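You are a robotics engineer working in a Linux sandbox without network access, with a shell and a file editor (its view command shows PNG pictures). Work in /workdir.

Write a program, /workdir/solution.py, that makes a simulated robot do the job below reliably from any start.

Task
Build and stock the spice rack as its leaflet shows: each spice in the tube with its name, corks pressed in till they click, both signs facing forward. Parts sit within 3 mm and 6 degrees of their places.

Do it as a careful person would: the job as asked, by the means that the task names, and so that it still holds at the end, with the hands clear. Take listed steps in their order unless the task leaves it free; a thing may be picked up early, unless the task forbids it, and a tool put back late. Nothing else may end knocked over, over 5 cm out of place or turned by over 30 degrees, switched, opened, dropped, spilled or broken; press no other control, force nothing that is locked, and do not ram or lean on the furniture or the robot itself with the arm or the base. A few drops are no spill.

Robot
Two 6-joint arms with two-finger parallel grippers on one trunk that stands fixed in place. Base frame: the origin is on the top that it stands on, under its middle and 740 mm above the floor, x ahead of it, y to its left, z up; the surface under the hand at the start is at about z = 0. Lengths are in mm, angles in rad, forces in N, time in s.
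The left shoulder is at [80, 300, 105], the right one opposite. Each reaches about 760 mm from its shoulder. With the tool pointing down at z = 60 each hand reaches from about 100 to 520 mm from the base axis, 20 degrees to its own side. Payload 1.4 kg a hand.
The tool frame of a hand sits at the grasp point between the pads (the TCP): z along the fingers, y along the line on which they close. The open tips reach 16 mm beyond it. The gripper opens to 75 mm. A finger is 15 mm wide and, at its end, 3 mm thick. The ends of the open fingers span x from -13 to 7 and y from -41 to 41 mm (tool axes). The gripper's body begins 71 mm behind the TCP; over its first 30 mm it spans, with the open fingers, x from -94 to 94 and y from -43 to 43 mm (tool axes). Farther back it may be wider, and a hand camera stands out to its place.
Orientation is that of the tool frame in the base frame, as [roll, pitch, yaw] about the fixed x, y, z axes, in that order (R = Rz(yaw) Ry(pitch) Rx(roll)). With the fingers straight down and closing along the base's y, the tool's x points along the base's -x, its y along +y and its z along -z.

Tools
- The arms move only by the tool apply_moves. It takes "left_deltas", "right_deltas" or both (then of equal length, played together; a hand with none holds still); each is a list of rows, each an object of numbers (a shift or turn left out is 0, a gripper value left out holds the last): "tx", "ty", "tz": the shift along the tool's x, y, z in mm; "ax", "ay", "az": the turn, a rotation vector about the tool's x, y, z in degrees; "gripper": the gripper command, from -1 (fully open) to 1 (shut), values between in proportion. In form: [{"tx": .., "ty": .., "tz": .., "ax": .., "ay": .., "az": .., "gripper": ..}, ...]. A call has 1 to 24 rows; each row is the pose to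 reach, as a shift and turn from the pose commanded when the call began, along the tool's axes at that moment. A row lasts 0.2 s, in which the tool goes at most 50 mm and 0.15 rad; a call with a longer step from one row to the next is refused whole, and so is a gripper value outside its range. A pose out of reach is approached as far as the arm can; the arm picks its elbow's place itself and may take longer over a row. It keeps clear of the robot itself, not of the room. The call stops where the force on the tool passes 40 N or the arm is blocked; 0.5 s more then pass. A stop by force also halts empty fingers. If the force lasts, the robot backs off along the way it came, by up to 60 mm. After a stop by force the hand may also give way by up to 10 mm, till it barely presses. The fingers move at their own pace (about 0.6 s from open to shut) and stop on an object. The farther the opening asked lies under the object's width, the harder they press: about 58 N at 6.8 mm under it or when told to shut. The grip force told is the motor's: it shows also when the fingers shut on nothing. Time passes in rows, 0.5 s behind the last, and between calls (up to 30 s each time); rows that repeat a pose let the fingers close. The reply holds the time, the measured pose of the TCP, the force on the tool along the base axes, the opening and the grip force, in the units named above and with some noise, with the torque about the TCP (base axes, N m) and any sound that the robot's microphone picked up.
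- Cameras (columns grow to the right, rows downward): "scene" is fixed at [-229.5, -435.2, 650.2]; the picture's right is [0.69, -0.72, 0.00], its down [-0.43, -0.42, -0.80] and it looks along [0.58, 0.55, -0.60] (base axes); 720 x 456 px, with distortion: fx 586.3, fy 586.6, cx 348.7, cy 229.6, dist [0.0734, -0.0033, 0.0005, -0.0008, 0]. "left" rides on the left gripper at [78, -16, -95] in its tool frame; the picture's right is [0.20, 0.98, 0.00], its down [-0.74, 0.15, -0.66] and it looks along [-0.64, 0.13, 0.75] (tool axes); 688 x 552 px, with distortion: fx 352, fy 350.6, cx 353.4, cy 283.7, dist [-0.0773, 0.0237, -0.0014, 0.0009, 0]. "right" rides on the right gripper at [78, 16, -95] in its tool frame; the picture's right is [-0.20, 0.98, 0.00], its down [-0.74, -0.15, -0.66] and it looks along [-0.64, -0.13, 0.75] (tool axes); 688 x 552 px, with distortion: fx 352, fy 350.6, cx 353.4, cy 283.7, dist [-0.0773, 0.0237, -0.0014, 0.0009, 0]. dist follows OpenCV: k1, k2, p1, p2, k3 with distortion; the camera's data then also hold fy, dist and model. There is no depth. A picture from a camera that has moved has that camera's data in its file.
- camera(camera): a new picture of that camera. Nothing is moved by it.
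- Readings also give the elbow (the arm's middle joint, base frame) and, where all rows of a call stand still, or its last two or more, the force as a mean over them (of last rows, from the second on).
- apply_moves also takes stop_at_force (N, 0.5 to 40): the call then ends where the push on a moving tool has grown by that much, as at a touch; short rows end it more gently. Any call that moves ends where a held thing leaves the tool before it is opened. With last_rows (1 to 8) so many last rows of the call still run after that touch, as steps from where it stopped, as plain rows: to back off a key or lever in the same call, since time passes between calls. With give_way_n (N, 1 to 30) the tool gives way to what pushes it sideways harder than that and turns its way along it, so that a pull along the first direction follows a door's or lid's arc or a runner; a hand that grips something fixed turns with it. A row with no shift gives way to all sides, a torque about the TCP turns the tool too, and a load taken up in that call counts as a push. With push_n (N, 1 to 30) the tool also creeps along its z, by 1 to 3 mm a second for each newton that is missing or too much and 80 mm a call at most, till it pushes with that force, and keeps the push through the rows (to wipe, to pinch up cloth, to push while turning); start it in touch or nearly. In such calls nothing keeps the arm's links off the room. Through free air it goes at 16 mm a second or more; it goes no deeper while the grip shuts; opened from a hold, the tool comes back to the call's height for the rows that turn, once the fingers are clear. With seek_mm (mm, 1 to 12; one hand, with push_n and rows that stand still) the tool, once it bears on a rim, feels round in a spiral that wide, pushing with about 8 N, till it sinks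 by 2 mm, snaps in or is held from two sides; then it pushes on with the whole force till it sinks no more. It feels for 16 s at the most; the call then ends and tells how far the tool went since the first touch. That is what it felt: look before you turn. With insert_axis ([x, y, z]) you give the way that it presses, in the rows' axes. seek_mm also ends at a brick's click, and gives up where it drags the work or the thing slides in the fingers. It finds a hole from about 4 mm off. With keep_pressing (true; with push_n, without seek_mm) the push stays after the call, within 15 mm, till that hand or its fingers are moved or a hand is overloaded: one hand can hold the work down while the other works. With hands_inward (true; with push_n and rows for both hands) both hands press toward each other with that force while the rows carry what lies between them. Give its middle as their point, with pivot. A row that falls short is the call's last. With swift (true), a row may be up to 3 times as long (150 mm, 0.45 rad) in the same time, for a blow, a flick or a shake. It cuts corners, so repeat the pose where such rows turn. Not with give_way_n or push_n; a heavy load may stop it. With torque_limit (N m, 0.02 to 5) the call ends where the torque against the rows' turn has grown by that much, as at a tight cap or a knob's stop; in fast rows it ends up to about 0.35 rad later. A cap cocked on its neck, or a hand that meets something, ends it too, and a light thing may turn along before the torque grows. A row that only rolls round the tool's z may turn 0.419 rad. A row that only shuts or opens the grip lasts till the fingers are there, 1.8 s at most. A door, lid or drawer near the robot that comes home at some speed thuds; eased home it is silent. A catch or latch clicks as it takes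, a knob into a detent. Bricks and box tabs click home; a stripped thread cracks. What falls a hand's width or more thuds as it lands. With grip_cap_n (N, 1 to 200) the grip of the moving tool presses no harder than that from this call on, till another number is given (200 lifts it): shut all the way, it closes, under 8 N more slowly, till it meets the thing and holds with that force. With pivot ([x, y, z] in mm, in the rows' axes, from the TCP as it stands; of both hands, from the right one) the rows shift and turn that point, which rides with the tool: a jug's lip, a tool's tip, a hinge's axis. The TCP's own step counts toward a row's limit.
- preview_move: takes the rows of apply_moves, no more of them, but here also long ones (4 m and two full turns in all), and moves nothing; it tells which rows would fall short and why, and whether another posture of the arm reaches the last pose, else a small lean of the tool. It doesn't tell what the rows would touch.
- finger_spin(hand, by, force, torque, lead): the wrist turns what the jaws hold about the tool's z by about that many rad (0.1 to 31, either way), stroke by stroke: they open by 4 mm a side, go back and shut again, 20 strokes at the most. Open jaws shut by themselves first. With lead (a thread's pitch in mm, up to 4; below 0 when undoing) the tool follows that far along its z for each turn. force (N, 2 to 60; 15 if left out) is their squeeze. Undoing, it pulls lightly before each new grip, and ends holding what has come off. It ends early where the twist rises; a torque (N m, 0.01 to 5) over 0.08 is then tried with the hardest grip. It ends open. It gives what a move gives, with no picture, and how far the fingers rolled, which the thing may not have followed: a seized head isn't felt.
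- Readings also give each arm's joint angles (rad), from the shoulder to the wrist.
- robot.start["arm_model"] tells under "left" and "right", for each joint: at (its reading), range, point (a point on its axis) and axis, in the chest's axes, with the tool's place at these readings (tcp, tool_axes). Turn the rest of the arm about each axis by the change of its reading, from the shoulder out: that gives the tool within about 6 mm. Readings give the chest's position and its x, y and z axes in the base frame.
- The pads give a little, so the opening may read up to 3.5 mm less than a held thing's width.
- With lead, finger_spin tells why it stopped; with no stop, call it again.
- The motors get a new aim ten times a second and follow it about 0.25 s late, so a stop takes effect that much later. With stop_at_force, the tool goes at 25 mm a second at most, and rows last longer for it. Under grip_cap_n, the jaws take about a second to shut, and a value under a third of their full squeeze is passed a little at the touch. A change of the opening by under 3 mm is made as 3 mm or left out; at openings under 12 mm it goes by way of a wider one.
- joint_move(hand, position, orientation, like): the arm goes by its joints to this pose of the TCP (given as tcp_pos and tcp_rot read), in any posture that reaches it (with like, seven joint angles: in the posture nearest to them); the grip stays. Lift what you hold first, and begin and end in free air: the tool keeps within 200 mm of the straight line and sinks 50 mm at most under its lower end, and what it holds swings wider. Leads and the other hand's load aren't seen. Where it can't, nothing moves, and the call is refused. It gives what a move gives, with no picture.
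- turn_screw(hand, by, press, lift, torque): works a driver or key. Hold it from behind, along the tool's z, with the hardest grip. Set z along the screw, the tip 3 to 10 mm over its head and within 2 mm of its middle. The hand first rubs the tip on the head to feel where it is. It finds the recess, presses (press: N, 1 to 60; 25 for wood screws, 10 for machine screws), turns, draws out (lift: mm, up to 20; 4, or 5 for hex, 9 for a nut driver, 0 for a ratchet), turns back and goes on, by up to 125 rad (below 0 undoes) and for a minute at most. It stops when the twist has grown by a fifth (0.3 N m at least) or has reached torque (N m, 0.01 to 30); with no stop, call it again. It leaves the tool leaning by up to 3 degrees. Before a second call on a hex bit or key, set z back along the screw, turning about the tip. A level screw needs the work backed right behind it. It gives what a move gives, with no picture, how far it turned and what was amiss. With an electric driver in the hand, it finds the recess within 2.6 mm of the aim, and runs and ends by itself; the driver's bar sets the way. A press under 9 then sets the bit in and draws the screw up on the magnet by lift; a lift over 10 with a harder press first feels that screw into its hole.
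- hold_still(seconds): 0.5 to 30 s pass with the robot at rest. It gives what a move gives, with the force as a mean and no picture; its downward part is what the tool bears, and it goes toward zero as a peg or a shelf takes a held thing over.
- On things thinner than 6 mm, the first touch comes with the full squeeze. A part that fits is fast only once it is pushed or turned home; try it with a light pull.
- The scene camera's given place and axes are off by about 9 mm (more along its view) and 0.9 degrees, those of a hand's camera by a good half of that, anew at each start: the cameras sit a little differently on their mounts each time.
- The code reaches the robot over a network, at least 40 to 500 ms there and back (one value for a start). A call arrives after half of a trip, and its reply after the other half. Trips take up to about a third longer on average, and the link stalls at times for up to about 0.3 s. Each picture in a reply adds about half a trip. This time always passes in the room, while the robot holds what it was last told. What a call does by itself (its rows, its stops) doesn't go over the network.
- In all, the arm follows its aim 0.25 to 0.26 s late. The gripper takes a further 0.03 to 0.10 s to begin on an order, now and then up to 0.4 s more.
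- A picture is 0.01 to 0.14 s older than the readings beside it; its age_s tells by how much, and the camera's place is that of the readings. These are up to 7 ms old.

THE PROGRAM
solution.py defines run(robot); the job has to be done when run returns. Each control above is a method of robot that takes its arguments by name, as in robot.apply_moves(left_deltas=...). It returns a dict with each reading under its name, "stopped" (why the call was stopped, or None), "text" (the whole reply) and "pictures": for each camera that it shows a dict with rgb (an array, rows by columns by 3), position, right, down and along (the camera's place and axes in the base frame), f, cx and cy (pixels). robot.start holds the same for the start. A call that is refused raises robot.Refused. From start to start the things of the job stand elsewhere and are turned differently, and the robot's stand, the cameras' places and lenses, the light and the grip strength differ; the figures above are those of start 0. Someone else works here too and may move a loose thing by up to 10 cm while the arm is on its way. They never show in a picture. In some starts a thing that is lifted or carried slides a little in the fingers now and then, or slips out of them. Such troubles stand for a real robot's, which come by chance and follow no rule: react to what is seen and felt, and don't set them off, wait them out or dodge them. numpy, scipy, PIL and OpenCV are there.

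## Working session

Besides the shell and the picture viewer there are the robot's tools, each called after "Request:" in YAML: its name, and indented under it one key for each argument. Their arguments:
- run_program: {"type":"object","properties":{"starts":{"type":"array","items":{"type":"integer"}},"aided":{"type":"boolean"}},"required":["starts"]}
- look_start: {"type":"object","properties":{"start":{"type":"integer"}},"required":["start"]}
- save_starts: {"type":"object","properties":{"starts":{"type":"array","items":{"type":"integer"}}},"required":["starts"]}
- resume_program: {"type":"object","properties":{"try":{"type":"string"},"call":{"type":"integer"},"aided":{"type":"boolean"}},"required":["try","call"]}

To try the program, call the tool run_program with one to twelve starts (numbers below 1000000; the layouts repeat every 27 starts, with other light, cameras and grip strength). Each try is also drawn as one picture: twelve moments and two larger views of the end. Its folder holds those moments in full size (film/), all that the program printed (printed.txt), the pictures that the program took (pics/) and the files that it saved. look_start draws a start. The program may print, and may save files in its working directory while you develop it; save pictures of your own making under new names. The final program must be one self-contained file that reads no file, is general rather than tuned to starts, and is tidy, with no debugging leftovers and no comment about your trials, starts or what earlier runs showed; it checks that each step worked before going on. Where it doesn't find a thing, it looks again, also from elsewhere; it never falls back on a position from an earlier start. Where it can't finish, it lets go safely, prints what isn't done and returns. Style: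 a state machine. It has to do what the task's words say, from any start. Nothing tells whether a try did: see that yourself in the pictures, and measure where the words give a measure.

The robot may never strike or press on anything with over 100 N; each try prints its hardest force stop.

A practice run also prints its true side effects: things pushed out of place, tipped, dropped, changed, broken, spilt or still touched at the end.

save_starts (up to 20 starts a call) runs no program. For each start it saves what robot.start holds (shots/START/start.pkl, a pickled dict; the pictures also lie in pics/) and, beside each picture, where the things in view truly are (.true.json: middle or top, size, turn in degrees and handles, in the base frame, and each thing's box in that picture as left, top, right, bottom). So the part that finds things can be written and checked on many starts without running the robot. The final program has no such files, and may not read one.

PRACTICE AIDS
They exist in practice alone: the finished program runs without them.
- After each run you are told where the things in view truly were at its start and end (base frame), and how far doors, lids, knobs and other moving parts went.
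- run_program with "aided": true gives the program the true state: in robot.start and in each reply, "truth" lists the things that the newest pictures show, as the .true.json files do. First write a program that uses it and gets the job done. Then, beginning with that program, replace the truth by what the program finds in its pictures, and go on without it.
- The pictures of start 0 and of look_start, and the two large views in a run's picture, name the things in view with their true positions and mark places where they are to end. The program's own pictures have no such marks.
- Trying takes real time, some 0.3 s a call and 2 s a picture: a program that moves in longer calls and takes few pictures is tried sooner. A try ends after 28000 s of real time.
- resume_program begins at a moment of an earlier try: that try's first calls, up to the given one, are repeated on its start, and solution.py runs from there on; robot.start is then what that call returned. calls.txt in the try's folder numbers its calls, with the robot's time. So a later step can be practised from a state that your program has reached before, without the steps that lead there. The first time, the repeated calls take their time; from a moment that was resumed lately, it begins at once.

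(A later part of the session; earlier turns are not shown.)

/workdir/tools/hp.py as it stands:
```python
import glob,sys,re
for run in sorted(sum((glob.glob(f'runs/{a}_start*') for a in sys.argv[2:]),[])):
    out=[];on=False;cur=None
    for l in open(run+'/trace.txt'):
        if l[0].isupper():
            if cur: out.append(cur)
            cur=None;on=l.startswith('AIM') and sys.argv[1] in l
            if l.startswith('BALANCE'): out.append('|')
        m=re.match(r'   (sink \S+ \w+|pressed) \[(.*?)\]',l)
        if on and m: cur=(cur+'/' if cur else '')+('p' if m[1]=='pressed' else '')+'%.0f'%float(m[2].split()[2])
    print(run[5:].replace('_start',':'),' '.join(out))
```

Request:
run_program:
  starts: [125,127,128,130,132,134,135,136,138,141,148,149]
  aided: true

```text
start 125: the program ran to its end; ended at 1983 s after 603 calls; force stops 0; side effects: none; picture: runs/030_start125/film.png
truly, at the start (base frame, mm): rack base middle [394.0, 94.0, 11.0], turned -96.0 degrees; top rail middle [255.0, 84.0, 6.0], turned -100.0 degrees; rack upright middle [342.0, -90.0, 42.0], turned -95.0 degrees; rack upright middle [337.0, -146.0, 42.0], turned -95.0 degrees; red-labelled tube middle [166.0, 315.0, 53.0], turned -120.0 degrees; long cinnamon bark middle [427.0, 249.0, 45.0], turned -90.0 degrees; blue-labelled tube middle [538.0, 359.0, 53.0], turned 173.0 degrees; vanilla pod bundle middle [337.0, 249.0, 47.0], turned -90.0 degrees; green-labelled tube middle [174.0, 166.0, 53.0], turned -158.0 degrees; lemongrass stalk middle [247.0, 249.0, 47.0], turned -90.0 degrees; header sign middle [413.0, -125.0, 90.0], turned -95.0 degrees; price sign middle [273.0, -112.0, 23.0], turned -95.0 degrees; cork stopper middle [80.0, -100.0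, 13.0], turned -97.0 degrees; cork stopper middle [139.0, -36.0, 13.0], turned 50.0 degrees; cork stopper middle [161.0, -187.0, 13.0], turned 157.0 degrees; iron bridge middle [410.0, -315.0, 27.0], turned -90.0 degrees
truly, at the end (base frame, mm): rack base middle [393.0, 94.0, 11.0], turned -97.0 degrees; top rail middle [394.0, 94.0, 76.0], turned -97.0 degrees; rack upright middle [404.0, 183.0, 46.0], turned -97.0 degrees; rack upright middle [383.0, 4.0, 46.0], turned -97.0 degrees; red-labelled tube middle [400.0, 145.0, 63.0], turned 173.0 degrees; long cinnamon bark middle [399.0, 146.0, 54.0], turned -97.0 degrees; blue-labelled tube middle [394.0, 94.0, 63.0], turned -179.0 degrees; vanilla pod bundle middle [394.0, 96.0, 56.0], turned -111.0 degrees; green-labelled tube middle [387.0, 42.0, 63.0], turned 166.0 degrees; lemongrass stalk middle [386.0, 43.0, 56.0], turned -141.0 degrees; header sign middle [429.0, 89.0, 95.0], turned -97.0 degrees; price sign middle [358.0, 97.0, 28.0], turned -96.0 degrees; cork stopper middle [394.0, 94.0, 117.0], turned -29.0 degrees; cork stopper middle [400.0, 145.0, 117.0], turned 73.0 degrees; cork stopper middle [387.0, 42.0, 117.0], turned -135.0 degrees; napkin middle [128.0, 517.0, 17.0], its own corners [[145.0, 559.0, 1.0], [205.0, 531.0, 13.0], [173.0, 482.0, 10.0], [17.0, 543.0, 1.0]], 30% lying open
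left upright: in place
right upright: in place
top rail: in place
red tube: in place
blue tube: in place
green tube: in place
cinnamon: in place
vanilla: in place
lemongrass: in place
cork of the red tube: in place
cork of the blue tube: in place
cork of the green tube: in place
price sign: in place
header sign: in place
The spice rack is built and stocked.

start 127: the program ran to its end; ended at 2449 s after 814 calls; force stops 0; side effects: none; picture: runs/030_start127/film.png
truly, at the start (base frame, mm): rack base middle [387.0, 83.0, 11.0], turned 82.0 degrees; top rail middle [256.0, 76.0, 6.0], turned -87.0 degrees; rack upright middle [326.0, -95.0, 42.0], turned -96.0 degrees; rack upright middle [320.0, -151.0, 42.0], turned -96.0 degrees; red-labelled tube middle [351.0, 353.0, 53.0], turned -7.0 degrees; long cinnamon bark middle [427.0, 249.0, 45.0], turned -90.0 degrees; blue-labelled tube middle [118.0, 130.0, 53.0], turned 66.0 degrees; vanilla pod bundle middle [337.0, 249.0, 47.0], turned -90.0 degrees; green-labelled tube middle [179.0, 68.0, 53.0], turned 142.0 degrees; lemongrass stalk middle [247.0, 249.0, 47.0], turned -90.0 degrees; header sign middle [396.0, -131.0, 90.0], turned -96.0 degrees; price sign middle [256.0, -116.0, 23.0], turned -96.0 degrees; cork stopper middle [119.0, 56.0, 13.0], turned -20.0 degrees; cork stopper middle [152.0, -69.0, 13.0], turned -133.0 degrees; cork stopper middle [20.0, -95.0, 13.0], turned -89.0 degrees; iron bridge middle [410.0, -315.0, 27.0], turned -90.0 degrees
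truly, at the end (base frame, mm): rack base middle [392.0, 562.0, 11.0], turned -137.0 degrees; top rail middle [391.0, 562.0, 76.0], turned 43.0 degrees; rack upright middle [457.0, 623.0, 46.0], turned 43.0 degrees; rack upright middle [326.0, 500.0, 46.0], turned 43.0 degrees; red-labelled tube middle [429.0, 597.0, 63.0], turned 21.0 degrees; blue-labelled tube middle [391.0, 561.0, 63.0], turned 136.0 degrees; vanilla pod bundle middle [391.0, 561.0, 56.0], turned -30.0 degrees; green-labelled tube middle [353.0, 526.0, 63.0], turned -135.0 degrees; header sign middle [395.0, -130.0, 90.0], turned -96.0 degrees; price sign middle [367.0, 587.0, 28.0], turned -136.0 degrees; cork stopper middle [353.0, 526.0, 117.0], turned 143.0 degrees; cork stopper middle [429.0, 597.0, 117.0], turned 4.0 degrees; cork stopper middle [391.0, 561.0, 117.0], turned -91.0 degrees; napkin middle [128.0, 517.0, 17.0], its own corners [[145.0, 559.0, 1.0], [205.0, 531.0, 13.0], [173.0, 482.0, 10.0], [17.0, 543.0, 1.0]], 30% lying open; catch drawer middle [265.0, -375.0, 20.0], turned -90.0 degrees; walnut mill box middle [402.0, -510.0, 67.0], turned -90.0 degrees
SET_DOWN: the left arm didn't get through: stopped in row 7 (left hand): the held thing left the tool; the commanded pose is now the measured one
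rack base: found
REACH: the rack base isn't where it was
rack base: found
SET_DOWN: something is in the left arm's way
SET_DOWN: the left arm didn't get through: stopped in row 5 (left hand): the held thing left the tool; the commanded pose is now the measured one
rack base: found
left upright: in place
right upright: in place
top rail: in place
red tube: in place
blue tube: in place
green tube: in place
cinnamon: in place
vanilla: in place
lemongrass: in place
cork of the red tube: in place
cork of the blue tube: in place
cork of the green tube: in place
price sign: in place
header sign: found
header sign: found
header sign: found
header sign: not found
header sign: not found
header sign: not found
header sign: not found
header sign: not found
Not done: header sign

start 128: the program ran to its end; ended at 1628 s after 541 calls; force stops 0; side effects: none; picture: runs/030_start128/film.png
truly, at the start (base frame, mm): rack base middle [377.0, 279.0, 11.0], turned -86.0 degrees; top rail middle [250.0, 290.0, 6.0], turned -96.0 degrees; rack upright middle [365.0, 106.0, 42.0], turned -97.0 degrees; rack upright middle [358.0, 51.0, 42.0], turned -97.0 degrees; red-labelled tube middle [365.0, 560.0, 53.0], turned 8.0 degrees; long cinnamon bark middle [427.0, 449.0, 45.0], turned -90.0 degrees; blue-labelled tube middle [139.0, 495.0, 53.0], turned -12.0 degrees; vanilla pod bundle middle [337.0, 449.0, 47.0], turned -90.0 degrees; green-labelled tube middle [175.0, 435.0, 53.0], turned 106.0 degrees; lemongrass stalk middle [247.0, 449.0, 47.0], turned -90.0 degrees; header sign middle [435.0, 69.0, 90.0], turned -97.0 degrees; price sign middle [295.0, 87.0, 23.0], turned -97.0 degrees; cork stopper middle [353.0, -46.0, 13.0], turned -149.0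 degrees; cork stopper middle [544.0, 1.0, 13.0], turned -1.0 degrees; cork stopper middle [130.0, 190.0, 13.0], turned -52.0 degrees; walnut mill box middle [402.0, -310.0, 67.0], turned -90.0 degrees
truly, at the end (base frame, mm): rack base middle [377.0, 279.0, 11.0], turned -86.0 degrees; top rail middle [376.0, 279.0, 76.0], turned 94.0 degrees; rack upright middle [382.0, 189.0, 46.0], turned -86.0 degrees; rack upright middle [370.0, 369.0, 46.0], turned -86.0 degrees; red-labelled tube middle [373.0, 330.0, 63.0], turned -33.0 degrees; long cinnamon bark middle [372.0, 330.0, 54.0], turned -117.0 degrees; blue-labelled tube middle [376.0, 279.0, 63.0], turned -100.0 degrees; vanilla pod bundle middle [375.0, 276.0, 56.0], turned -116.0 degrees; green-labelled tube middle [380.0, 226.0, 63.0], turned 4.0 degrees; lemongrass stalk middle [377.0, 226.0, 56.0], turned -146.0 degrees; header sign middle [413.0, 280.0, 95.0], turned -86.0 degrees; price sign middle [342.0, 276.0, 28.0], turned -86.0 degrees; cork stopper middle [373.0, 330.0, 117.0], turned -99.0 degrees; cork stopper middle [380.0, 226.0, 117.0], turned -71.0 degrees; cork stopper middle [376.0, 279.0, 117.0], turned -76.0 degrees; filling stand middle [337.0, 480.0, 9.0], turned -90.0 degrees
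cork of the green tube: found
left upright: in place
right upright: in place
top rail: in place
red tube: in place
blue tube: in place
green tube: in place
cinnamon: in place
vanilla: in place
lemongrass: in place
cork of the red tube: in place
cork of the blue tube: in place
cork of the green tube: in place
price sign: in place
header sign: in place
The spice rack is built and stocked.

start 130: the program ran to its end; ended at 1595 s after 524 calls; force stops 0; side effects: none; picture: runs/030_start130/film.png
truly, at the start (base frame, mm): rack base middle [400.0, 137.0, 11.0], turned -86.0 degrees; top rail middle [289.0, 112.0, 6.0], turned -91.0 degrees; rack upright middle [357.0, -76.0, 42.0], turned -92.0 degrees; rack upright middle [355.0, -132.0, 42.0], turned -92.0 degrees; red-labelled tube middle [204.0, 414.0, 53.0], turned 149.0 degrees; long cinnamon bark middle [435.0, 290.0, 45.0], turned -89.0 degrees; blue-labelled tube middle [363.0, 410.0, 53.0], turned -93.0 degrees; vanilla pod bundle middle [345.0, 289.0, 47.0], turned -89.0 degrees; green-labelled tube middle [150.0, 213.0, 53.0], turned -156.0 degrees; lemongrass stalk middle [255.0, 288.0, 47.0], turned -89.0 degrees; header sign middle [430.0, -107.0, 90.0], turned -92.0 degrees; price sign middle [289.0, -102.0, 23.0], turned -92.0 degrees; cork stopper middle [218.0, 148.0, 13.0], turned 60.0 degrees; cork stopper middle [137.0, -198.0, 13.0], turned -159.0 degrees; cork stopper middle [203.0, -146.0, 13.0], turned -134.0 degrees; iron bridge middle [410.0, -265.0, 27.0], turned -90.0 degrees
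truly, at the end (base frame, mm): rack base middle [400.0, 137.0, 11.0], turned -86.0 degrees; top rail middle [399.0, 137.0, 76.0], turned -86.0 degrees; rack upright middle [393.0, 227.0, 46.0], turned -86.0 degrees; rack upright middle [405.0, 47.0, 46.0], turned -86.0 degrees; red-labelled tube middle [396.0, 188.0, 63.0], turned 64.0 degrees; long cinnamon bark middle [395.0, 188.0, 54.0], turned -100.0 degrees; blue-labelled tube middle [399.0, 137.0, 63.0], turned -134.0 degrees; vanilla pod bundle middle [398.0, 137.0, 56.0], turned -116.0 degrees; green-labelled tube middle [403.0, 85.0, 63.0], turned 162.0 degrees; lemongrass stalk middle [399.0, 85.0, 56.0], turned -146.0 degrees; header sign middle [436.0, 138.0, 95.0], turned -86.0 degrees; price sign middle [365.0, 134.0, 28.0], turned -86.0 degrees; cork stopper middle [396.0, 188.0, 117.0], turned 49.0 degrees; cork stopper middle [399.0, 137.0, 117.0], turned -95.0 degrees; cork stopper middle [403.0, 85.0, 117.0], turned -85.0 degrees; napkin middle [128.0, 567.0, 17.0], its own corners [[145.0, 609.0, 1.0], [205.0, 581.0, 13.0], [173.0, 532.0, 10.0], [17.0, 593.0, 1.0]], 30% lying open
left upright: in place
right upright: in place
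top rail: in place
red tube: in place
blue tube: in place
green tube: in place
cinnamon: in place
vanilla: in place
lemongrass: in place
cork of the red tube: in place
cork of the blue tube: in place
cork of the green tube: in place
price sign: in place
header sign: in place
The spice rack is built and stocked.

start 132: the program ran to its end; ended at 1776 s after 532 calls; force stops 0; side effects: none; picture: runs/030_start132/film.png
truly, at the start (base frame, mm): rack base middle [383.0, 80.0, 11.0], turned -77.0 degrees; top rail middle [245.0, 67.0, 6.0], turned -85.0 degrees; rack upright middle [377.0, -107.0, 42.0], turned -90.0 degrees; rack upright middle [377.0, -163.0, 42.0], turned -90.0 degrees; red-labelled tube middle [112.0, 176.0, 53.0], turned -81.0 degrees; long cinnamon bark middle [434.0, 238.0, 45.0], turned -90.0 degrees; blue-labelled tube middle [254.0, 356.0, 53.0], turned 113.0 degrees; vanilla pod bundle middle [344.0, 238.0, 47.0], turned -90.0 degrees; green-labelled tube middle [240.0, -80.0, 53.0], turned -156.0 degrees; lemongrass stalk middle [254.0, 237.0, 47.0], turned -90.0 degrees; header sign middle [451.0, -135.0, 90.0], turned -90.0 degrees; price sign middle [310.0, -135.0, 23.0], turned -90.0 degrees; cork stopper middle [158.0, 61.0, 13.0], turned 128.0 degrees; cork stopper middle [171.0, -135.0, 13.0], turned 18.0 degrees; cork stopper middle [239.0, -142.0, 13.0], turned -157.0 degrees; iron bridge middle [410.0, -315.0, 27.0], turned -90.0 degrees
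truly, at the end (base frame, mm): rack base middle [383.0, 80.0, 11.0], turned -77.0 degrees; top rail middle [382.0, 80.0, 76.0], turned -77.0 degrees; rack upright middle [362.0, 168.0, 46.0], turned -77.0 degrees; rack upright middle [404.0, -8.0, 46.0], turned -77.0 degrees; red-labelled tube middle [370.0, 131.0, 63.0], turned -81.0 degrees; long cinnamon bark middle [371.0, 131.0, 54.0], turned -105.0 degrees; blue-labelled tube middle [382.0, 80.0, 63.0], turned 38.0 degrees; vanilla pod bundle middle [381.0, 81.0, 56.0], turned -121.0 degrees; green-labelled tube middle [395.0, 30.0, 63.0], turned -127.0 degrees; lemongrass stalk middle [392.0, 31.0, 56.0], turned -137.0 degrees; header sign middle [419.0, 87.0, 95.0], turned -77.0 degrees; price sign middle [349.0, 71.0, 28.0], turned -76.0 degrees; cork stopper middle [395.0, 30.0, 117.0], turned 157.0 degrees; cork stopper middle [370.0, 131.0, 117.0], turned 62.0 degrees; cork stopper middle [382.0, 80.0, 117.0], turned -128.0 degrees; napkin middle [128.0, 517.0, 17.0], its own corners [[145.0, 559.0, 1.0], [205.0, 531.0, 13.0], [173.0, 482.0, 10.0], [17.0, 543.0, 1.0]], 30% lying open
left upright: in place
right upright: in place
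top rail: in place
red tube: in place
blue tube: in place
green tube: in place
cinnamon: in place
vanilla: in place
lemongrass: in place
cork of the red tube: in place
cork of the blue tube: in place
cork of the green tube: in place
price sign: in place
header sign: in place
The spice rack is built and stocked.

start 134: the program ran to its end; ended at 1637 s after 525 calls; force stops 0; side effects: none; picture: runs/030_start134/film.png
truly, at the start (base frame, mm): rack base middle [393.0, 93.0, 11.0], turned -104.0 degrees; top rail middle [173.0, 97.0, 6.0], turned -92.0 degrees; rack upright middle [311.0, -100.0, 42.0], turned -75.0 degrees; rack upright middle [325.0, -154.0, 42.0], turned -75.0 degrees; red-labelled tube middle [397.0, 362.0, 53.0], turned 30.0 degrees; long cinnamon bark middle [427.0, 249.0, 45.0], turned -90.0 degrees; blue-labelled tube middle [260.0, 98.0, 53.0], turned 95.0 degrees; vanilla pod bundle middle [337.0, 249.0, 47.0], turned -90.0 degrees; green-labelled tube middle [302.0, 363.0, 53.0], turned -6.0 degrees; lemongrass stalk middle [247.0, 249.0, 47.0], turned -90.0 degrees; header sign middle [389.0, -108.0, 90.0], turned -75.0 degrees; price sign middle [253.0, -145.0, 23.0], turned -75.0 degrees; cork stopper middle [84.0, 50.0, 13.0], turned 156.0 degrees; cork stopper middle [508.0, -192.0, 13.0], turned -106.0 degrees; cork stopper middle [236.0, 40.0, 13.0], turned 30.0 degrees; iron bridge middle [410.0, -315.0, 27.0], turned -90.0 degrees
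truly, at the end (base frame, mm): rack base middle [393.0, 92.0, 11.0], turned -104.0 degrees; top rail middle [393.0, 93.0, 76.0], turned -104.0 degrees; rack upright middle [414.0, 180.0, 46.0], turned -104.0 degrees; rack upright middle [372.0, 5.0, 46.0], turned -104.0 degrees; red-labelled tube middle [405.0, 143.0, 63.0], turned -16.0 degrees; long cinnamon bark middle [407.0, 144.0, 54.0], turned -105.0 degrees; blue-labelled tube middle [393.0, 92.0, 63.0], turned 109.0 degrees; vanilla pod bundle middle [393.0, 92.0, 56.0], turned -105.0 degrees; green-labelled tube middle [381.0, 42.0, 63.0], turned -66.0 degrees; lemongrass stalk middle [380.0, 43.0, 56.0], turned -149.0 degrees; header sign middle [428.0, 83.0, 95.0], turned -104.0 degrees; price sign middle [359.0, 100.0, 28.0], turned -103.0 degrees; cork stopper middle [393.0, 92.0, 117.0], turned -158.0 degrees; cork stopper middle [405.0, 143.0, 117.0], turned -75.0 degrees; cork stopper middle [381.0, 42.0, 117.0], turned 15.0 degrees; napkin middle [128.0, 517.0, 17.0], its own corners [[145.0, 559.0, 1.0], [205.0, 531.0, 13.0], [173.0, 482.0, 10.0], [17.0, 543.0, 1.0]], 30% lying open
left upright: in place
right upright: in place
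top rail: in place
red tube: in place
blue tube: in place
green tube: in place
cinnamon: in place
vanilla: in place
lemongrass: in place
cork of the red tube: in place
cork of the blue tube: in place
cork of the green tube: in place
price sign: in place
header sign: in place
The spice rack is built and stocked.

start 135: the program ran to its end; ended at 1787 s after 603 calls; force stops 0; side effects: none; picture: runs/030_start135/film.png
truly, at the start (base frame, mm): rack base middle [405.0, 62.0, 11.0], turned -81.0 degrees; top rail middle [188.0, 114.0, 6.0], turned 159.0 degrees; rack upright middle [339.0, -115.0, 42.0], turned -82.0 degrees; rack upright middle [346.0, -171.0, 42.0], turned -82.0 degrees; red-labelled tube middle [369.0, 361.0, 53.0], turned 61.0 degrees; long cinnamon bark middle [436.0, 243.0, 45.0], turned -89.0 degrees; blue-labelled tube middle [435.0, 303.0, 58.0], turned -89.0 degrees; vanilla pod bundle middle [346.0, 242.0, 47.0], turned -89.0 degrees; green-labelled tube middle [124.0, 221.0, 53.0], turned -127.0 degrees; lemongrass stalk middle [256.0, 241.0, 47.0], turned -89.0 degrees; header sign middle [416.0, -133.0, 90.0], turned -82.0 degrees; price sign middle [276.0, -152.0, 23.0], turned -82.0 degrees; cork stopper middle [218.0, -3.0, 13.0], turned -83.0 degrees; cork stopper middle [133.0, -118.0, 13.0], turned -126.0 degrees; cork stopper middle [144.0, -56.0, 13.0], turned -90.0 degrees; iron bridge middle [410.0, -315.0, 27.0], turned -90.0 degrees
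truly, at the end (base frame, mm): rack base middle [405.0, 62.0, 11.0], turned -81.0 degrees; top rail middle [405.0, 62.0, 76.0], turned 99.0 degrees; rack upright middle [391.0, 151.0, 46.0], turned -81.0 degrees; rack upright middle [419.0, -27.0, 46.0], turned -81.0 degrees; red-labelled tube middle [397.0, 113.0, 63.0], turned 24.0 degrees; long cinnamon bark middle [399.0, 111.0, 54.0], turned -96.0 degrees; blue-labelled tube middle [405.0, 62.0, 63.0], turned -128.0 degrees; vanilla pod bundle middle [405.0, 60.0, 56.0], turned -113.0 degrees; green-labelled tube middle [413.0, 11.0, 63.0], turned 167.0 degrees; lemongrass stalk middle [412.0, 11.0, 56.0], turned -141.0 degrees; header sign middle [441.0, 69.0, 95.0], turned -81.0 degrees; price sign middle [370.0, 56.0, 28.0], turned -81.0 degrees; cork stopper middle [413.0, 11.0, 117.0], turned -75.0 degrees; cork stopper middle [397.0, 113.0, 117.0], turned -56.0 degrees; cork stopper middle [405.0, 62.0, 117.0], turned -65.0 degrees; napkin middle [128.0, 517.0, 17.0], its own corners [[145.0, 559.0, 1.0], [205.0, 531.0, 13.0], [173.0, 482.0, 10.0], [17.0, 543.0, 1.0]], 30% lying open
left upright: in place
right upright: in place
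top rail: in place
red tube: in place
blue tube: in place
green tube: in place
cinnamon: in place
vanilla: in place
lemongrass: in place
cork of the red tube: in place
cork of the blue tube: in place
cork of the green tube: in place
REACH: the price sign has been moved
GRASP: something is in the right arm's way
REACH: the price sign has been moved
GRASP: the fingers missed the price sign
price sign: found
price sign: in place
header sign: in place
The spice rack is built and stocked.

start 136: the program ran to its end; ended at 1607 s after 536 calls; force stops 0; side effects: none; picture: runs/030_start136/film.png
truly, at the start (base frame, mm): rack base middle [396.0, 180.0, 11.0], turned -78.0 degrees; top rail middle [166.0, 106.0, 6.0], turned 170.0 degrees; rack upright middle [360.0, -10.0, 42.0], turned -78.0 degrees; rack upright middle [372.0, -65.0, 42.0], turned -78.0 degrees; red-labelled tube middle [137.0, 399.0, 53.0], turned -97.0 degrees; long cinnamon bark middle [427.0, 349.0, 45.0], turned -90.0 degrees; blue-labelled tube middle [381.0, 463.0, 53.0], turned 5.0 degrees; vanilla pod bundle middle [337.0, 349.0, 47.0], turned -90.0 degrees; green-labelled tube middle [293.0, 203.0, 53.0], turned 147.0 degrees; lemongrass stalk middle [247.0, 349.0, 47.0], turned -90.0 degrees; header sign middle [438.0, -22.0, 90.0], turned -78.0 degrees; price sign middle [301.0, -52.0, 23.0], turned -78.0 degrees; cork stopper middle [180.0, -38.0, 13.0], turned -60.0 degrees; cork stopper middle [231.0, -95.0, 13.0], turned 14.0 degrees; cork stopper middle [148.0, -173.0, 13.0], turned 99.0 degrees; burr spindle middle [465.0, -250.0, 64.0], turned -90.0 degrees
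truly, at the end (base frame, mm): rack base middle [396.0, 180.0, 11.0], turned -78.0 degrees; top rail middle [396.0, 180.0, 76.0], turned 102.0 degrees; rack upright middle [377.0, 268.0, 46.0], turned -78.0 degrees; rack upright middle [414.0, 92.0, 46.0], turned -78.0 degrees; red-labelled tube middle [384.0, 231.0, 63.0], turned 140.0 degrees; long cinnamon bark middle [385.0, 231.0, 54.0], turned -108.0 degrees; blue-labelled tube middle [395.0, 180.0, 63.0], turned -43.0 degrees; vanilla pod bundle middle [393.0, 182.0, 56.0], turned -122.0 degrees; green-labelled tube middle [406.0, 129.0, 63.0], turned 142.0 degrees; lemongrass stalk middle [406.0, 130.0, 56.0], turned -170.0 degrees; header sign middle [432.0, 186.0, 95.0], turned -78.0 degrees; price sign middle [362.0, 172.0, 28.0], turned -78.0 degrees; cork stopper middle [384.0, 231.0, 117.0], turned -34.0 degrees; cork stopper middle [395.0, 180.0, 117.0], turned 42.0 degrees; cork stopper middle [406.0, 129.0, 117.0], turned -172.0 degrees; filling stand middle [337.0, 380.0, 9.0], turned -90.0 degrees
left upright: in place
right upright: in place
top rail: in place
red tube: in place
blue tube: in place
green tube: in place
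cinnamon: in place
vanilla: in place
lemongrass: in place
cork of the red tube: in place
cork of the blue tube: in place
GRASP: the left arm didn't get through: it fell short
cork of the green tube: in place
price sign: in place
header sign: in place
The spice rack is built and stocked.

start 138: the program ran to its end; ended at 2455 s after 752 calls; force stops 0; side effects: none; picture: runs/030_start138/film.png
truly, at the start (base frame, mm): rack base middle [383.0, 358.0, 11.0], turned -99.0 degrees; top rail middle [227.0, 361.0, 6.0], turned -90.0 degrees; rack upright middle [377.0, 193.0, 42.0], turned -90.0 degrees; rack upright middle [377.0, 137.0, 42.0], turned -90.0 degrees; red-labelled tube middle [307.0, 669.0, 53.0], turned -18.0 degrees; long cinnamon bark middle [427.0, 549.0, 45.0], turned -90.0 degrees; blue-labelled tube middle [122.0, 507.0, 53.0], turned -133.0 degrees; vanilla pod bundle middle [337.0, 549.0, 47.0], turned -90.0 degrees; green-labelled tube middle [178.0, 535.0, 53.0], turned -1.0 degrees; lemongrass stalk middle [247.0, 549.0, 47.0], turned -90.0 degrees; header sign middle [451.0, 165.0, 90.0], turned -90.0 degrees; price sign middle [310.0, 165.0, 23.0], turned -90.0 degrees; cork stopper middle [236.0, 202.0, 13.0], turned 108.0 degrees; cork stopper middle [218.0, 83.0, 13.0], turned -20.0 degrees; steel crank middle [367.0, -381.0, 9.0], turned -90.0 degrees; walnut mill box middle [402.0, -210.0, 67.0], turned -90.0 degrees
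truly, at the end (base frame, mm): rack base middle [383.0, 358.0, 11.0], turned -99.0 degrees; top rail middle [383.0, 358.0, 76.0], turned -99.0 degrees; rack upright middle [369.0, 269.0, 46.0], turned -99.0 degrees; rack upright middle [396.0, 447.0, 46.0], turned -99.0 degrees; red-labelled tube middle [390.0, 410.0, 63.0], turned -55.0 degrees; long cinnamon bark middle [391.0, 409.0, 54.0], turned -99.0 degrees; blue-labelled tube middle [383.0, 359.0, 63.0], turned -171.0 degrees; vanilla pod bundle middle [383.0, 357.0, 56.0], turned -128.0 degrees; green-labelled tube middle [375.0, 307.0, 63.0], turned -55.0 degrees; lemongrass stalk middle [372.0, 306.0, 56.0], turned -142.0 degrees; header sign middle [420.0, 353.0, 95.0], turned -99.0 degrees; price sign middle [348.0, 362.0, 28.0], turned -99.0 degrees; cork stopper middle [390.0, 410.0, 117.0], turned 141.0 degrees; cork stopper middle [383.0, 359.0, 117.0], turned 81.0 degrees; cork stopper middle [375.0, 307.0, 117.0], turned 122.0 degrees; steel crank middle [367.0, -381.0, 9.0], turned -90.0 degrees
cork of the blue tube: found
left upright: in place
right upright: in place
top rail: in place
red tube: in place
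blue tube: in place
green tube: in place
cinnamon: in place
vanilla: in place
lemongrass: in place
cork of the red tube: in place
cork of the green tube: in place
cork of the blue tube: not found
cork of the blue tube: not found
cork of the blue tube: found
cork of the blue tube: in place
price sign: in place
header sign: in place
INSPECT: the header sign isn't in its place
header sign: in place
INSPECT: the header sign isn't in its place
header sign: not seen in place
The spice rack is built and stocked. Not seen in place: header sign.

start 141: the program ran to its end; ended at 1995 s after 651 calls; force stops 0; side effects: none; picture: runs/030_start141/film.png
truly, at the start (base frame, mm): rack base middle [376.0, 388.0, 11.0], turned -107.0 degrees; top rail middle [203.0, 378.0, 6.0], turned -55.0 degrees; rack upright middle [375.0, 204.0, 42.0], turned -91.0 degrees; rack upright middle [374.0, 148.0, 42.0], turned -91.0 degrees; red-labelled tube middle [92.0, 531.0, 53.0], turned 87.0 degrees; long cinnamon bark middle [409.0, 561.0, 45.0], turned -93.0 degrees; blue-labelled tube middle [338.0, 670.0, 53.0], turned -169.0 degrees; vanilla pod bundle middle [319.0, 566.0, 47.0], turned -93.0 degrees; green-labelled tube middle [78.0, 459.0, 53.0], turned -144.0 degrees; lemongrass stalk middle [229.0, 571.0, 47.0], turned -93.0 degrees; header sign middle [448.0, 174.0, 90.0], turned -91.0 degrees; cork stopper middle [234.0, 122.0, 13.0], turned 118.0 degrees; cork stopper middle [122.0, 93.0, 13.0], turned -150.0 degrees; cork stopper middle [102.0, 172.0, 13.0], turned 105.0 degrees; steel crank middle [367.0, -381.0, 9.0], turned -90.0 degrees; walnut mill box middle [402.0, -210.0, 67.0], turned -90.0 degrees
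truly, at the end (base frame, mm): rack base middle [377.0, 388.0, 11.0], turned -107.0 degrees; top rail middle [377.0, 388.0, 76.0], turned 73.0 degrees; rack upright middle [351.0, 302.0, 46.0], turned -107.0 degrees; rack upright middle [402.0, 474.0, 46.0], turned -107.0 degrees; red-labelled tube middle [392.0, 437.0, 63.0], turned 26.0 degrees; long cinnamon bark middle [392.0, 438.0, 54.0], turned -105.0 degrees; blue-labelled tube middle [377.0, 389.0, 63.0], turned 159.0 degrees; vanilla pod bundle middle [378.0, 388.0, 56.0], turned -121.0 degrees; green-labelled tube middle [362.0, 338.0, 63.0], turned 112.0 degrees; lemongrass stalk middle [360.0, 338.0, 56.0], turned -148.0 degrees; header sign middle [412.0, 378.0, 95.0], turned -107.0 degrees; price sign middle [343.0, 397.0, 28.0], turned -107.0 degrees; cork stopper middle [392.0, 437.0, 117.0], turned 117.0 degrees; cork stopper middle [362.0, 338.0, 117.0], turned -61.0 degrees; cork stopper middle [377.0, 389.0, 117.0], turned 40.0 degrees; filling stand middle [320.0, 597.0, 9.0], turned -93.0 degrees
left upright: in place
right upright: in place
REACH: the top rail isn't where it was
top rail: found
top rail: in place
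red tube: in place
blue tube: in place
green tube: in place
cinnamon: in place
vanilla: in place
lemongrass: in place
cork of the red tube: in place
cork of the blue tube: in place
cork of the green tube: in place
price sign: in place
header sign: in place
INSPECT: the header sign isn't in its place
header sign: in place
INSPECT: the header sign isn't in its place
header sign: in place
The spice rack is built and stocked. Not seen in place: header sign.

start 148: the program ran to its end; ended at 1952 s after 580 calls; force stops 0; side effects: none; picture: runs/030_start148/film.png
truly, at the start (base frame, mm): rack base middle [353.0, 95.0, 11.0], turned -93.0 degrees; top rail middle [254.0, 84.0, 6.0], turned -93.0 degrees; rack upright middle [338.0, -113.0, 42.0], turned -86.0 degrees; rack upright middle [342.0, -169.0, 42.0], turned -86.0 degrees; red-labelled tube middle [144.0, 130.0, 53.0], turned 102.0 degrees; long cinnamon bark middle [430.0, 265.0, 45.0], turned -92.0 degrees; blue-labelled tube middle [439.0, 84.0, 53.0], turned -100.0 degrees; vanilla pod bundle middle [340.0, 268.0, 47.0], turned -92.0 degrees; green-labelled tube middle [149.0, 216.0, 53.0], turned -38.0 degrees; lemongrass stalk middle [250.0, 272.0, 47.0], turned -92.0 degrees; header sign middle [413.0, -136.0, 90.0], turned -86.0 degrees; price sign middle [273.0, -146.0, 23.0], turned -86.0 degrees; cork stopper middle [149.0, -151.0, 13.0], turned 142.0 degrees; cork stopper middle [168.0, -53.0, 13.0], turned 17.0 degrees; cork stopper middle [175.0, 39.0, 13.0], turned 43.0 degrees; iron bridge middle [410.0, -315.0, 27.0], turned -90.0 degrees
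truly, at the end (base frame, mm): rack base middle [353.0, 95.0, 11.0], turned -93.0 degrees; top rail middle [353.0, 96.0, 76.0], turned -93.0 degrees; rack upright middle [357.0, 185.0, 46.0], turned -93.0 degrees; rack upright middle [349.0, 6.0, 46.0], turned -93.0 degrees; red-labelled tube middle [355.0, 147.0, 63.0], turned 99.0 degrees; long cinnamon bark middle [354.0, 148.0, 54.0], turned -122.0 degrees; blue-labelled tube middle [352.0, 95.0, 63.0], turned -117.0 degrees; vanilla pod bundle middle [351.0, 96.0, 56.0], turned -122.0 degrees; green-labelled tube middle [350.0, 43.0, 63.0], turned -72.0 degrees; lemongrass stalk middle [349.0, 45.0, 56.0], turned -169.0 degrees; header sign middle [390.0, 92.0, 95.0], turned -93.0 degrees; price sign middle [318.0, 97.0, 28.0], turned -93.0 degrees; cork stopper middle [352.0, 95.0, 117.0], turned 154.0 degrees; cork stopper middle [355.0, 147.0, 117.0], turned 30.0 degrees; cork stopper middle [350.0, 43.0, 117.0], turned 44.0 degrees; napkin middle [128.0, 517.0, 17.0], its own corners [[145.0, 559.0, 1.0], [205.0, 531.0, 13.0], [173.0, 482.0, 10.0], [17.0, 543.0, 1.0]], 30% lying open
left upright: in place
right upright: in place
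top rail: in place
red tube: in place
blue tube: in place
green tube: in place
cinnamon: in place
vanilla: in place
lemongrass: in place
cork of the red tube: in place
cork of the blue tube: in place
GRASP: the cork of the green tube isn't where it was
cork of the green tube: found
cork of the green tube: in place
price sign: in place
header sign: in place
The spice rack is built and stocked.

start 149: the program ran to its end; ended at 2286 s after 723 calls; force stops 0; side effects: none; picture: runs/030_start149/film.png
truly, at the start (base frame, mm): rack base middle [388.0, 279.0, 11.0], turned -91.0 degrees; top rail middle [260.0, 263.0, 6.0], turned -70.0 degrees; rack upright middle [377.0, 93.0, 42.0], turned -90.0 degrees; rack upright middle [377.0, 37.0, 42.0], turned -90.0 degrees; red-labelled tube middle [100.0, 451.0, 53.0], turned -113.0 degrees; long cinnamon bark middle [416.0, 439.0, 45.0], turned -92.0 degrees; blue-labelled tube middle [456.0, 561.0, 53.0], turned -114.0 degrees; vanilla pod bundle middle [326.0, 442.0, 47.0], turned -92.0 degrees; green-labelled tube middle [337.0, 564.0, 53.0], turned -92.0 degrees; lemongrass stalk middle [236.0, 444.0, 47.0], turned -92.0 degrees; header sign middle [451.0, 65.0, 90.0], turned -90.0 degrees; price sign middle [310.0, 65.0, 23.0], turned -90.0 degrees; cork stopper middle [139.0, 146.0, 13.0], turned 176.0 degrees; cork stopper middle [211.0, -60.0, 13.0], turned 136.0 degrees; cork stopper middle [109.0, 34.0, 13.0], turned 32.0 degrees; walnut mill box middle [402.0, -310.0, 67.0], turned -90.0 degrees
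truly, at the end (base frame, mm): rack base middle [387.0, 279.0, 11.0], turned -91.0 degrees; top rail middle [387.0, 279.0, 76.0], turned -91.0 degrees; rack upright middle [385.0, 189.0, 46.0], turned -91.0 degrees; rack upright middle [389.0, 369.0, 46.0], turned -91.0 degrees; red-labelled tube middle [388.0, 331.0, 63.0], turned 126.0 degrees; long cinnamon bark middle [388.0, 332.0, 54.0], turned -106.0 degrees; blue-labelled tube middle [388.0, 279.0, 63.0], turned -146.0 degrees; vanilla pod bundle middle [386.0, 278.0, 56.0], turned -121.0 degrees; green-labelled tube middle [387.0, 227.0, 63.0], turned -154.0 degrees; lemongrass stalk middle [384.0, 228.0, 56.0], turned -152.0 degrees; header sign middle [422.0, 277.0, 95.0], turned -91.0 degrees; price sign middle [352.0, 278.0, 28.0], turned -91.0 degrees; cork stopper middle [387.0, 227.0, 117.0], turned 130.0 degrees; cork stopper middle [388.0, 279.0, 117.0], turned 152.0 degrees; cork stopper middle [388.0, 331.0, 117.0], turned -120.0 degrees; filling stand middle [326.0, 473.0, 9.0], turned -92.0 degrees
left upright: in place
right upright: in place
top rail: in place
red tube: in place
blue tube: in place
green tube: in place
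cinnamon: in place
vanilla: in place
lemongrass: in place
cork of the red tube: in place
cork of the blue tube: in place
cork of the green tube: in place
price sign: in place
header sign: in place
INSPECT: the header sign isn't in its place
header sign: in place
The spice rack is built and stocked.
```

```bash
cd /workdir; python tools/hdr.py 030; python tools/hp.py header 030; cat tools/hdr.py
```

```text
030_start125 b-3.7[-3.3/3] b-1.0[-1.3/1] j-1.1[-1.3/1] j-1.6[-1.3/1] j-2.3[-1.3/1] j-3.4[-1.3/1]
030_start127 
030_start128 b-2.4[-1.0/1] j0.4[-1.0/1] j-3.1[-1.0/1] j-1.7[-1.0/1] j-1.6[-1.0/1]
030_start130 b-1.8[-1.0/1] j-2.0[-1.0/1] j-2.0[-1.0/1] j-1.8[-1.0/1] j-5.3[-1.0/1]
030_start132 b-1.7[-1.7/1] j-1.9[-1.7/1] j-2.4[-1.7/1] j-2.4[-1.7/1] j-2.3[-1.7/1]
030_start134 b-1.7[-1.1/1] j-1.7[-1.1/1] j-1.6[-1.1/1] j-4.4[-1.1/1] j5.3[-1.1/1]
030_start135 b-2.7[-2.6/1] b-1.7[-1.7/1] j-2.0[-1.7/1] j-2.4[-1.7/1] j-2.7[-1.7/1] j-2.6[-1.7/1]
030_start136 b-2.0[-1.5/1] j-2.1[-1.5/1] j1.3[-1.5/1] j-2.1[-1.5/1] j-2.0[-1.5/1]
030_start138 b-2.3[-1.3/1] j5.3[-1.3/1] j5.3[-1.3/1] j-2.6[-1.3/1] j-3.6[-1.3/1] j-3.5[-1.3/1] j-2.6[-1.3/1] j-3.6[-1.3/1] j-3.5[-1.3/1] b-2.3[-1.7/1] j-2.7[-1.7/1] j-3.3[-1.7/1] j-3.6[-1.7/1] j-3.4[-1.7/1] j-3.4[-1.7/1] j-3.6[-1.7/1] j-3.4[-1.7/1] b-4.0[-2.3/2] b-4.0[-3.5/2] b-3.2[-2.3/2] b-4.4[-3.3/2] b-1.8[-2.3/2] j-3.4[-2.3/2] j-3.4[-2.3/2] j-1.9[-2.3/2] j-4.4[-2.3/2] j-3.7[-2.3/2] j-1.9[-2.3/2] j-4.4[-2.3/2] j-3.7[-2.3/2]
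030_start141 b-2.0[-1.4/1] j-1.7[-1.4/1] j-3.3[-1.4/1] j-4.0[-1.4/1] j-3.0[-1.4/1] j-3.3[-1.4/1] j-4.0[-1.4/1] j-3.0[-1.4/1] b-1.4[-1.4/1] j-1.4[-1.4/1] j-3.2[-1.4/1] j-3.9[-1.4/1] j-3.0[-1.4/1] j-3.2[-1.4/1] j-3.9[-1.4/1] j-3.0[-1.4/1] b-4.3[-3.9/3] b-1.5[-1.4/1] j-1.4[-1.4/1] j-3.3[-1.4/1] j-3.4[-1.4/1] j-3.7[-1.4/1] j-3.3[-1.4/1] j-3.4[-1.4/1] j-3.0[-1.4/1]
030_start148 b-2.2[-2.1/1] j-2.5[-2.1/1] j-2.3[-2.1/1] j-6.7[-2.1/1] j-2.2[-2.1/1]
030_start149 b-6.8[-4.0/3] b-4.1[-3.0/2] b3.6[4.0/3] b3.2[4.0/3] b2.8[4.0/3] b3.2[4.0/3] b-3.2[-2.0/1] b-2.5[-2.0/1] b1.7[4.0/3] b-3.8[-3.0/2] j6.9[-3.0/2] j6.9[-3.0/2] j-5.6[-3.0/2] j-3.7[-3.0/2] j-3.1[-3.0/2] j-5.6[-3.0/2] j-3.7[-3.0/2] j-3.1[-3.0/2] b-4.5[-4.0/2] b-4.0[-2.0/1] b-3.0[-2.0/1] b-5.4[-3.0/2] b-2.9[-2.0/1] b-5.4[-3.0/2] b-3.8[-3.0/2] b-2.8[-2.0/1] b-1.0[-0.0/0] j-0.0[-0.0/0] j-0.9[-0.0/0] j-0.6[-0.0/0] j-0.4[-0.0/0]
030:125 12/8/2/p0 |
030:127 
030:128 11/5/0/p3 |
030:130 11/6/1/p1 |
030:132 13/6/1/p0 |
030:134 12/8/1/p1 |
030:135 11/6/2/p3 |
030:136 12/5/1/p1 |
030:138 13/6/3/p3 | 12/6/-1/p9 12/5/2/p3 | 11/7/-1/p9 11/6/2/p0 |
030:141 11/7/1/p1 | 12/6/-1/p-3 | 11/6/-0/p3 |
030:148 12/6/0/p1 |
030:149 18/6/1/p3 | 11/6/1/p2 |
import pickle,glob,sys,re,os
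import numpy as np
for run in sorted(sum((glob.glob(f'runs/{a}_start*') for a in sys.argv[1:]),[])):
    if not os.path.exists(run+'/trace.txt'): continue
    L=open(run+'/trace.txt').read().split('\n')
    out=[];pic=None;on=False
    for l in L:
        m=re.match(r'   pic (\d+)',l)
        if m: pic=int(m[1])
        if l.startswith('BALANCE'): on=True
        m=re.match(r'   lean (bal|jud) (\S+)',l)
        if on and m: last=(m[1],float(m[2]),pic)
        if on and (m and m[1]=='bal' or 'judge:header' in l):
            tr=pickle.load(open(f'{run}/pd/{pic:03d}.pkl','rb'))['truth'] or []
            b=[t for t in tr if t['name']=='rack base'];h=[t for t in tr if t['name']=='header sign']
            s='?'
            if b and h:
                y=np.radians(b[0]['yaw']);d=np.array(h[0]['centre'])-b[0]['centre']
                s='%.1f/%d'%(35-abs(-np.sin(y)*d[0]+np.cos(y)*d[1]),h[0]['tilt'])
            out.append('%s%.1f[%s]'%(last[0][0],last[1],s))
    print(run[5:],' '.join(out))
```

```bash
cd /workdir; grep -v -E "^    [a-z_:]+.* sup|   pic|follow lag" runs/030_start127/trace.txt | head -110 | cut -c1-190
```

```text
WAKE #0 t0 r0 
SURVEY #20 t25 r20 
   sightings top rail 86@256,75,1(-41,-85)
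   sightings header sign 80@398,-131,6(-18,-43)
   sightings left upright 76@326,-95,7(-56,-112) 71@321,-151,7(-54,-108)
   sightings price sign 79@257,-117,6(-31,-85)
   sightings cinnamon 79@428,249,4(-57,-103) 71@247,248,4(-13,-81) 67@338,249,4(-33,-73)
   sightings red tube 71@352,353,0(-89,-126) 71@118,130,1(1,19) 69@179,66,1(2,-53)
   sightings cork of the red tube 66@152,-69,1(-32,-76) 53@18,-95,0(-31,-76) 52@118,54,1(-31,-75)
   plan rack base l0(0.3,0.6)|l0(0.6,0.3) cpu55
REACH #72 t131 r388 rack base [387.7  82.3   0. ]
GRASP #75 t166 r395 rack base
   gap 28.2
CARRY #84 t185 r403 rack base
REPLAN #84 t185 r403 rack base
   plan rack base l7(0.0,0.5)|l0(0.6,0.3) cpu56
CARRY #84 t185 r404 rack base
SET_DOWN #85 t192 r407 rack base
   STOPPED 88 stopped in row 7 (left hand): the held thing left the tool; the commanded pose is now the measured one
  TROUBLE the left arm didn't get through: stopped in row 7 (left hand): the held thing left the tool; the commanded pose is now the measured one
RECOVER #88 t199 r412 rack base
   gap 0.0
SEARCH #93 t206 r415 rack base
   plan rack base l0(0.5,0.6) cpu61
REACH #106 t229 r429 rack base [360.2 514.5  -0. ]
  TROUBLE the rack base isn't where it was
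RECOVER #109 t236 r432 rack base
SEARCH #109 t236 r432 rack base
   plan rack base l0(0.7,0.5) cpu66
REACH #123 t270 r450 rack base [395.  567.2  -0. ]
GRASP #127 t279 r454 rack base
   gap 26.1
CARRY #138 t309 r464 rack base
REPLAN #138 t309 r464 rack base
   plan rack base l6(0.0,0.5) cpu66
CARRY #138 t309 r464 rack base
SET_DOWN #140 t317 r469 rack base
  TROUBLE something is in the left arm's way
RECOVER #144 t334 r477 rack base
   gap 24.0
REPLAN #147 t337 r478 rack base
   plan rack base l6(0.0,0.1)|l0(0.2,0.5) cpu67
CARRY #147 t337 r479 rack base
SET_DOWN #148 t342 r481 rack base
   sink -15 False [-2.2 -0.1  0.   0.2  0.1 -0. ] [0. 0.]
RELEASE #156 t380 r500 rack base
REACH #158 t383 r501 rack base [392.  516.    0.4]
GRASP #161 t386 r503 rack base
   gap 27.3
CARRY #171 t411 r512 rack base
REPLAN #171 t411 r512 rack base
   plan rack base l6(0.0,0.1)|l0(0.2,0.5) cpu69
CARRY #171 t411 r513 rack base
SET_DOWN #172 t413 r514 rack base
   sink -15 False [-2.3  0.4 -0.1  0.3  0.2  0.2] [0. 0.]
RELEASE #179 t446 r529 rack base
REACH #181 t449 r530 rack base [392.  516.    0.3]
GRASP #184 t452 r532 rack base
   gap 26.4
CARRY #196 t487 r545 rack base
REPLAN #196 t487 r545 rack base
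   plan rack base l5(0.0,0.1)|l0(0.2,0.5) cpu70
CARRY #196 t487 r546 rack base
SET_DOWN #197 t489 r547 rack base
   sink -15 False [-1.   1.3 -0.1  0.4 -0.   0.1] [0. 0.]
RELEASE #205 t527 r565 rack base
REACH #207 t531 r566 rack base [392.  516.    0.6]
GRASP #210 t533 r568 rack base
   gap 23.4
CARRY #221 t563 r580 rack base
REPLAN #221 t563 r580 rack base
   plan rack base l1(0.0,0.5) cpu71
CARRY #221 t563 r580 rack base
SET_DOWN #222 t568 r582 rack base
   STOPPED 226 stopped in row 5 (left hand): the held thing left the tool; the commanded pose is now the measured one
  TROUBLE the left arm didn't get through: stopped in row 5 (left hand): the held thing left the tool; the commanded pose is now the measured one
RECOVER #226 t581 r589 rack base
   gap 0.0
SEARCH #231 t587 r591 rack base
   plan left upright l48(2.5,0.2) cpu75
REACH #245 t619 r609 left upright [327.  -95.8   7.1]
GRASP #249 t631 r616 left upright
   gap 45.0
CARRY #261 t667 r628 left upright
AIM #263 t676 r633 left upright 0
   sink 5.0 True [ 0.7  0.5  6.5 -0.  -0.3 -0.1] [0. 0.]
   sink -2 True [ 1.2  0.8  0.3  0.1 -0.2  0. ] [0. 0.]
   pressed [ 0.6  0.9  0.5  0.3 -0.2 -0. ]
RELEASE #273 t714 r658 left upright
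CHECK #275 t718 r659 left upright
   plan right upright l28(1.0,1.2) cpu80
REACH #276 t718 r660 right upright [ 321.2 -151.5    7.8]
GRASP #280 t728 r664 right upright
   gap 11.1
CARRY #289 t746 r672 right upright
AIM #291 t756 r678 right upright 0
   sink 5.0 True [-1.2 -0.   6.1 -0.   0.2 -0. ] [0. 0.]
   sink -2 True [-0.6  0.3  0.3  0.2  0.1 -0. ] [0. 0.]
   pressed [-0.9  0.6  0.3  0.2  0.2 -0.4]
RELEASE #304 t811 r712 right upright
CHECK #306 t815 r713 right upright
   plan top rail l34(5.2,0.1) cpu83
REACH #307 t815 r716 top rail [256.6  75.1   1.2]
GRASP #312 t830 r722 top rail
   gap 46.8
CARRY #322 t855 r732 top rail
AIM #324 t863 r736 top rail 0
   sink 6.0 True [ 0.8 -0.2  7.9  0.1 -0.1 -0.2] [0. 0.]
   sink -2 True [ 1.2  0.3  0.7  0.3 -0.2 -0.1] [0. 0.]
   pressed [ 0.8  0.2 -0.1 -0.   0.3 -0.3]
```

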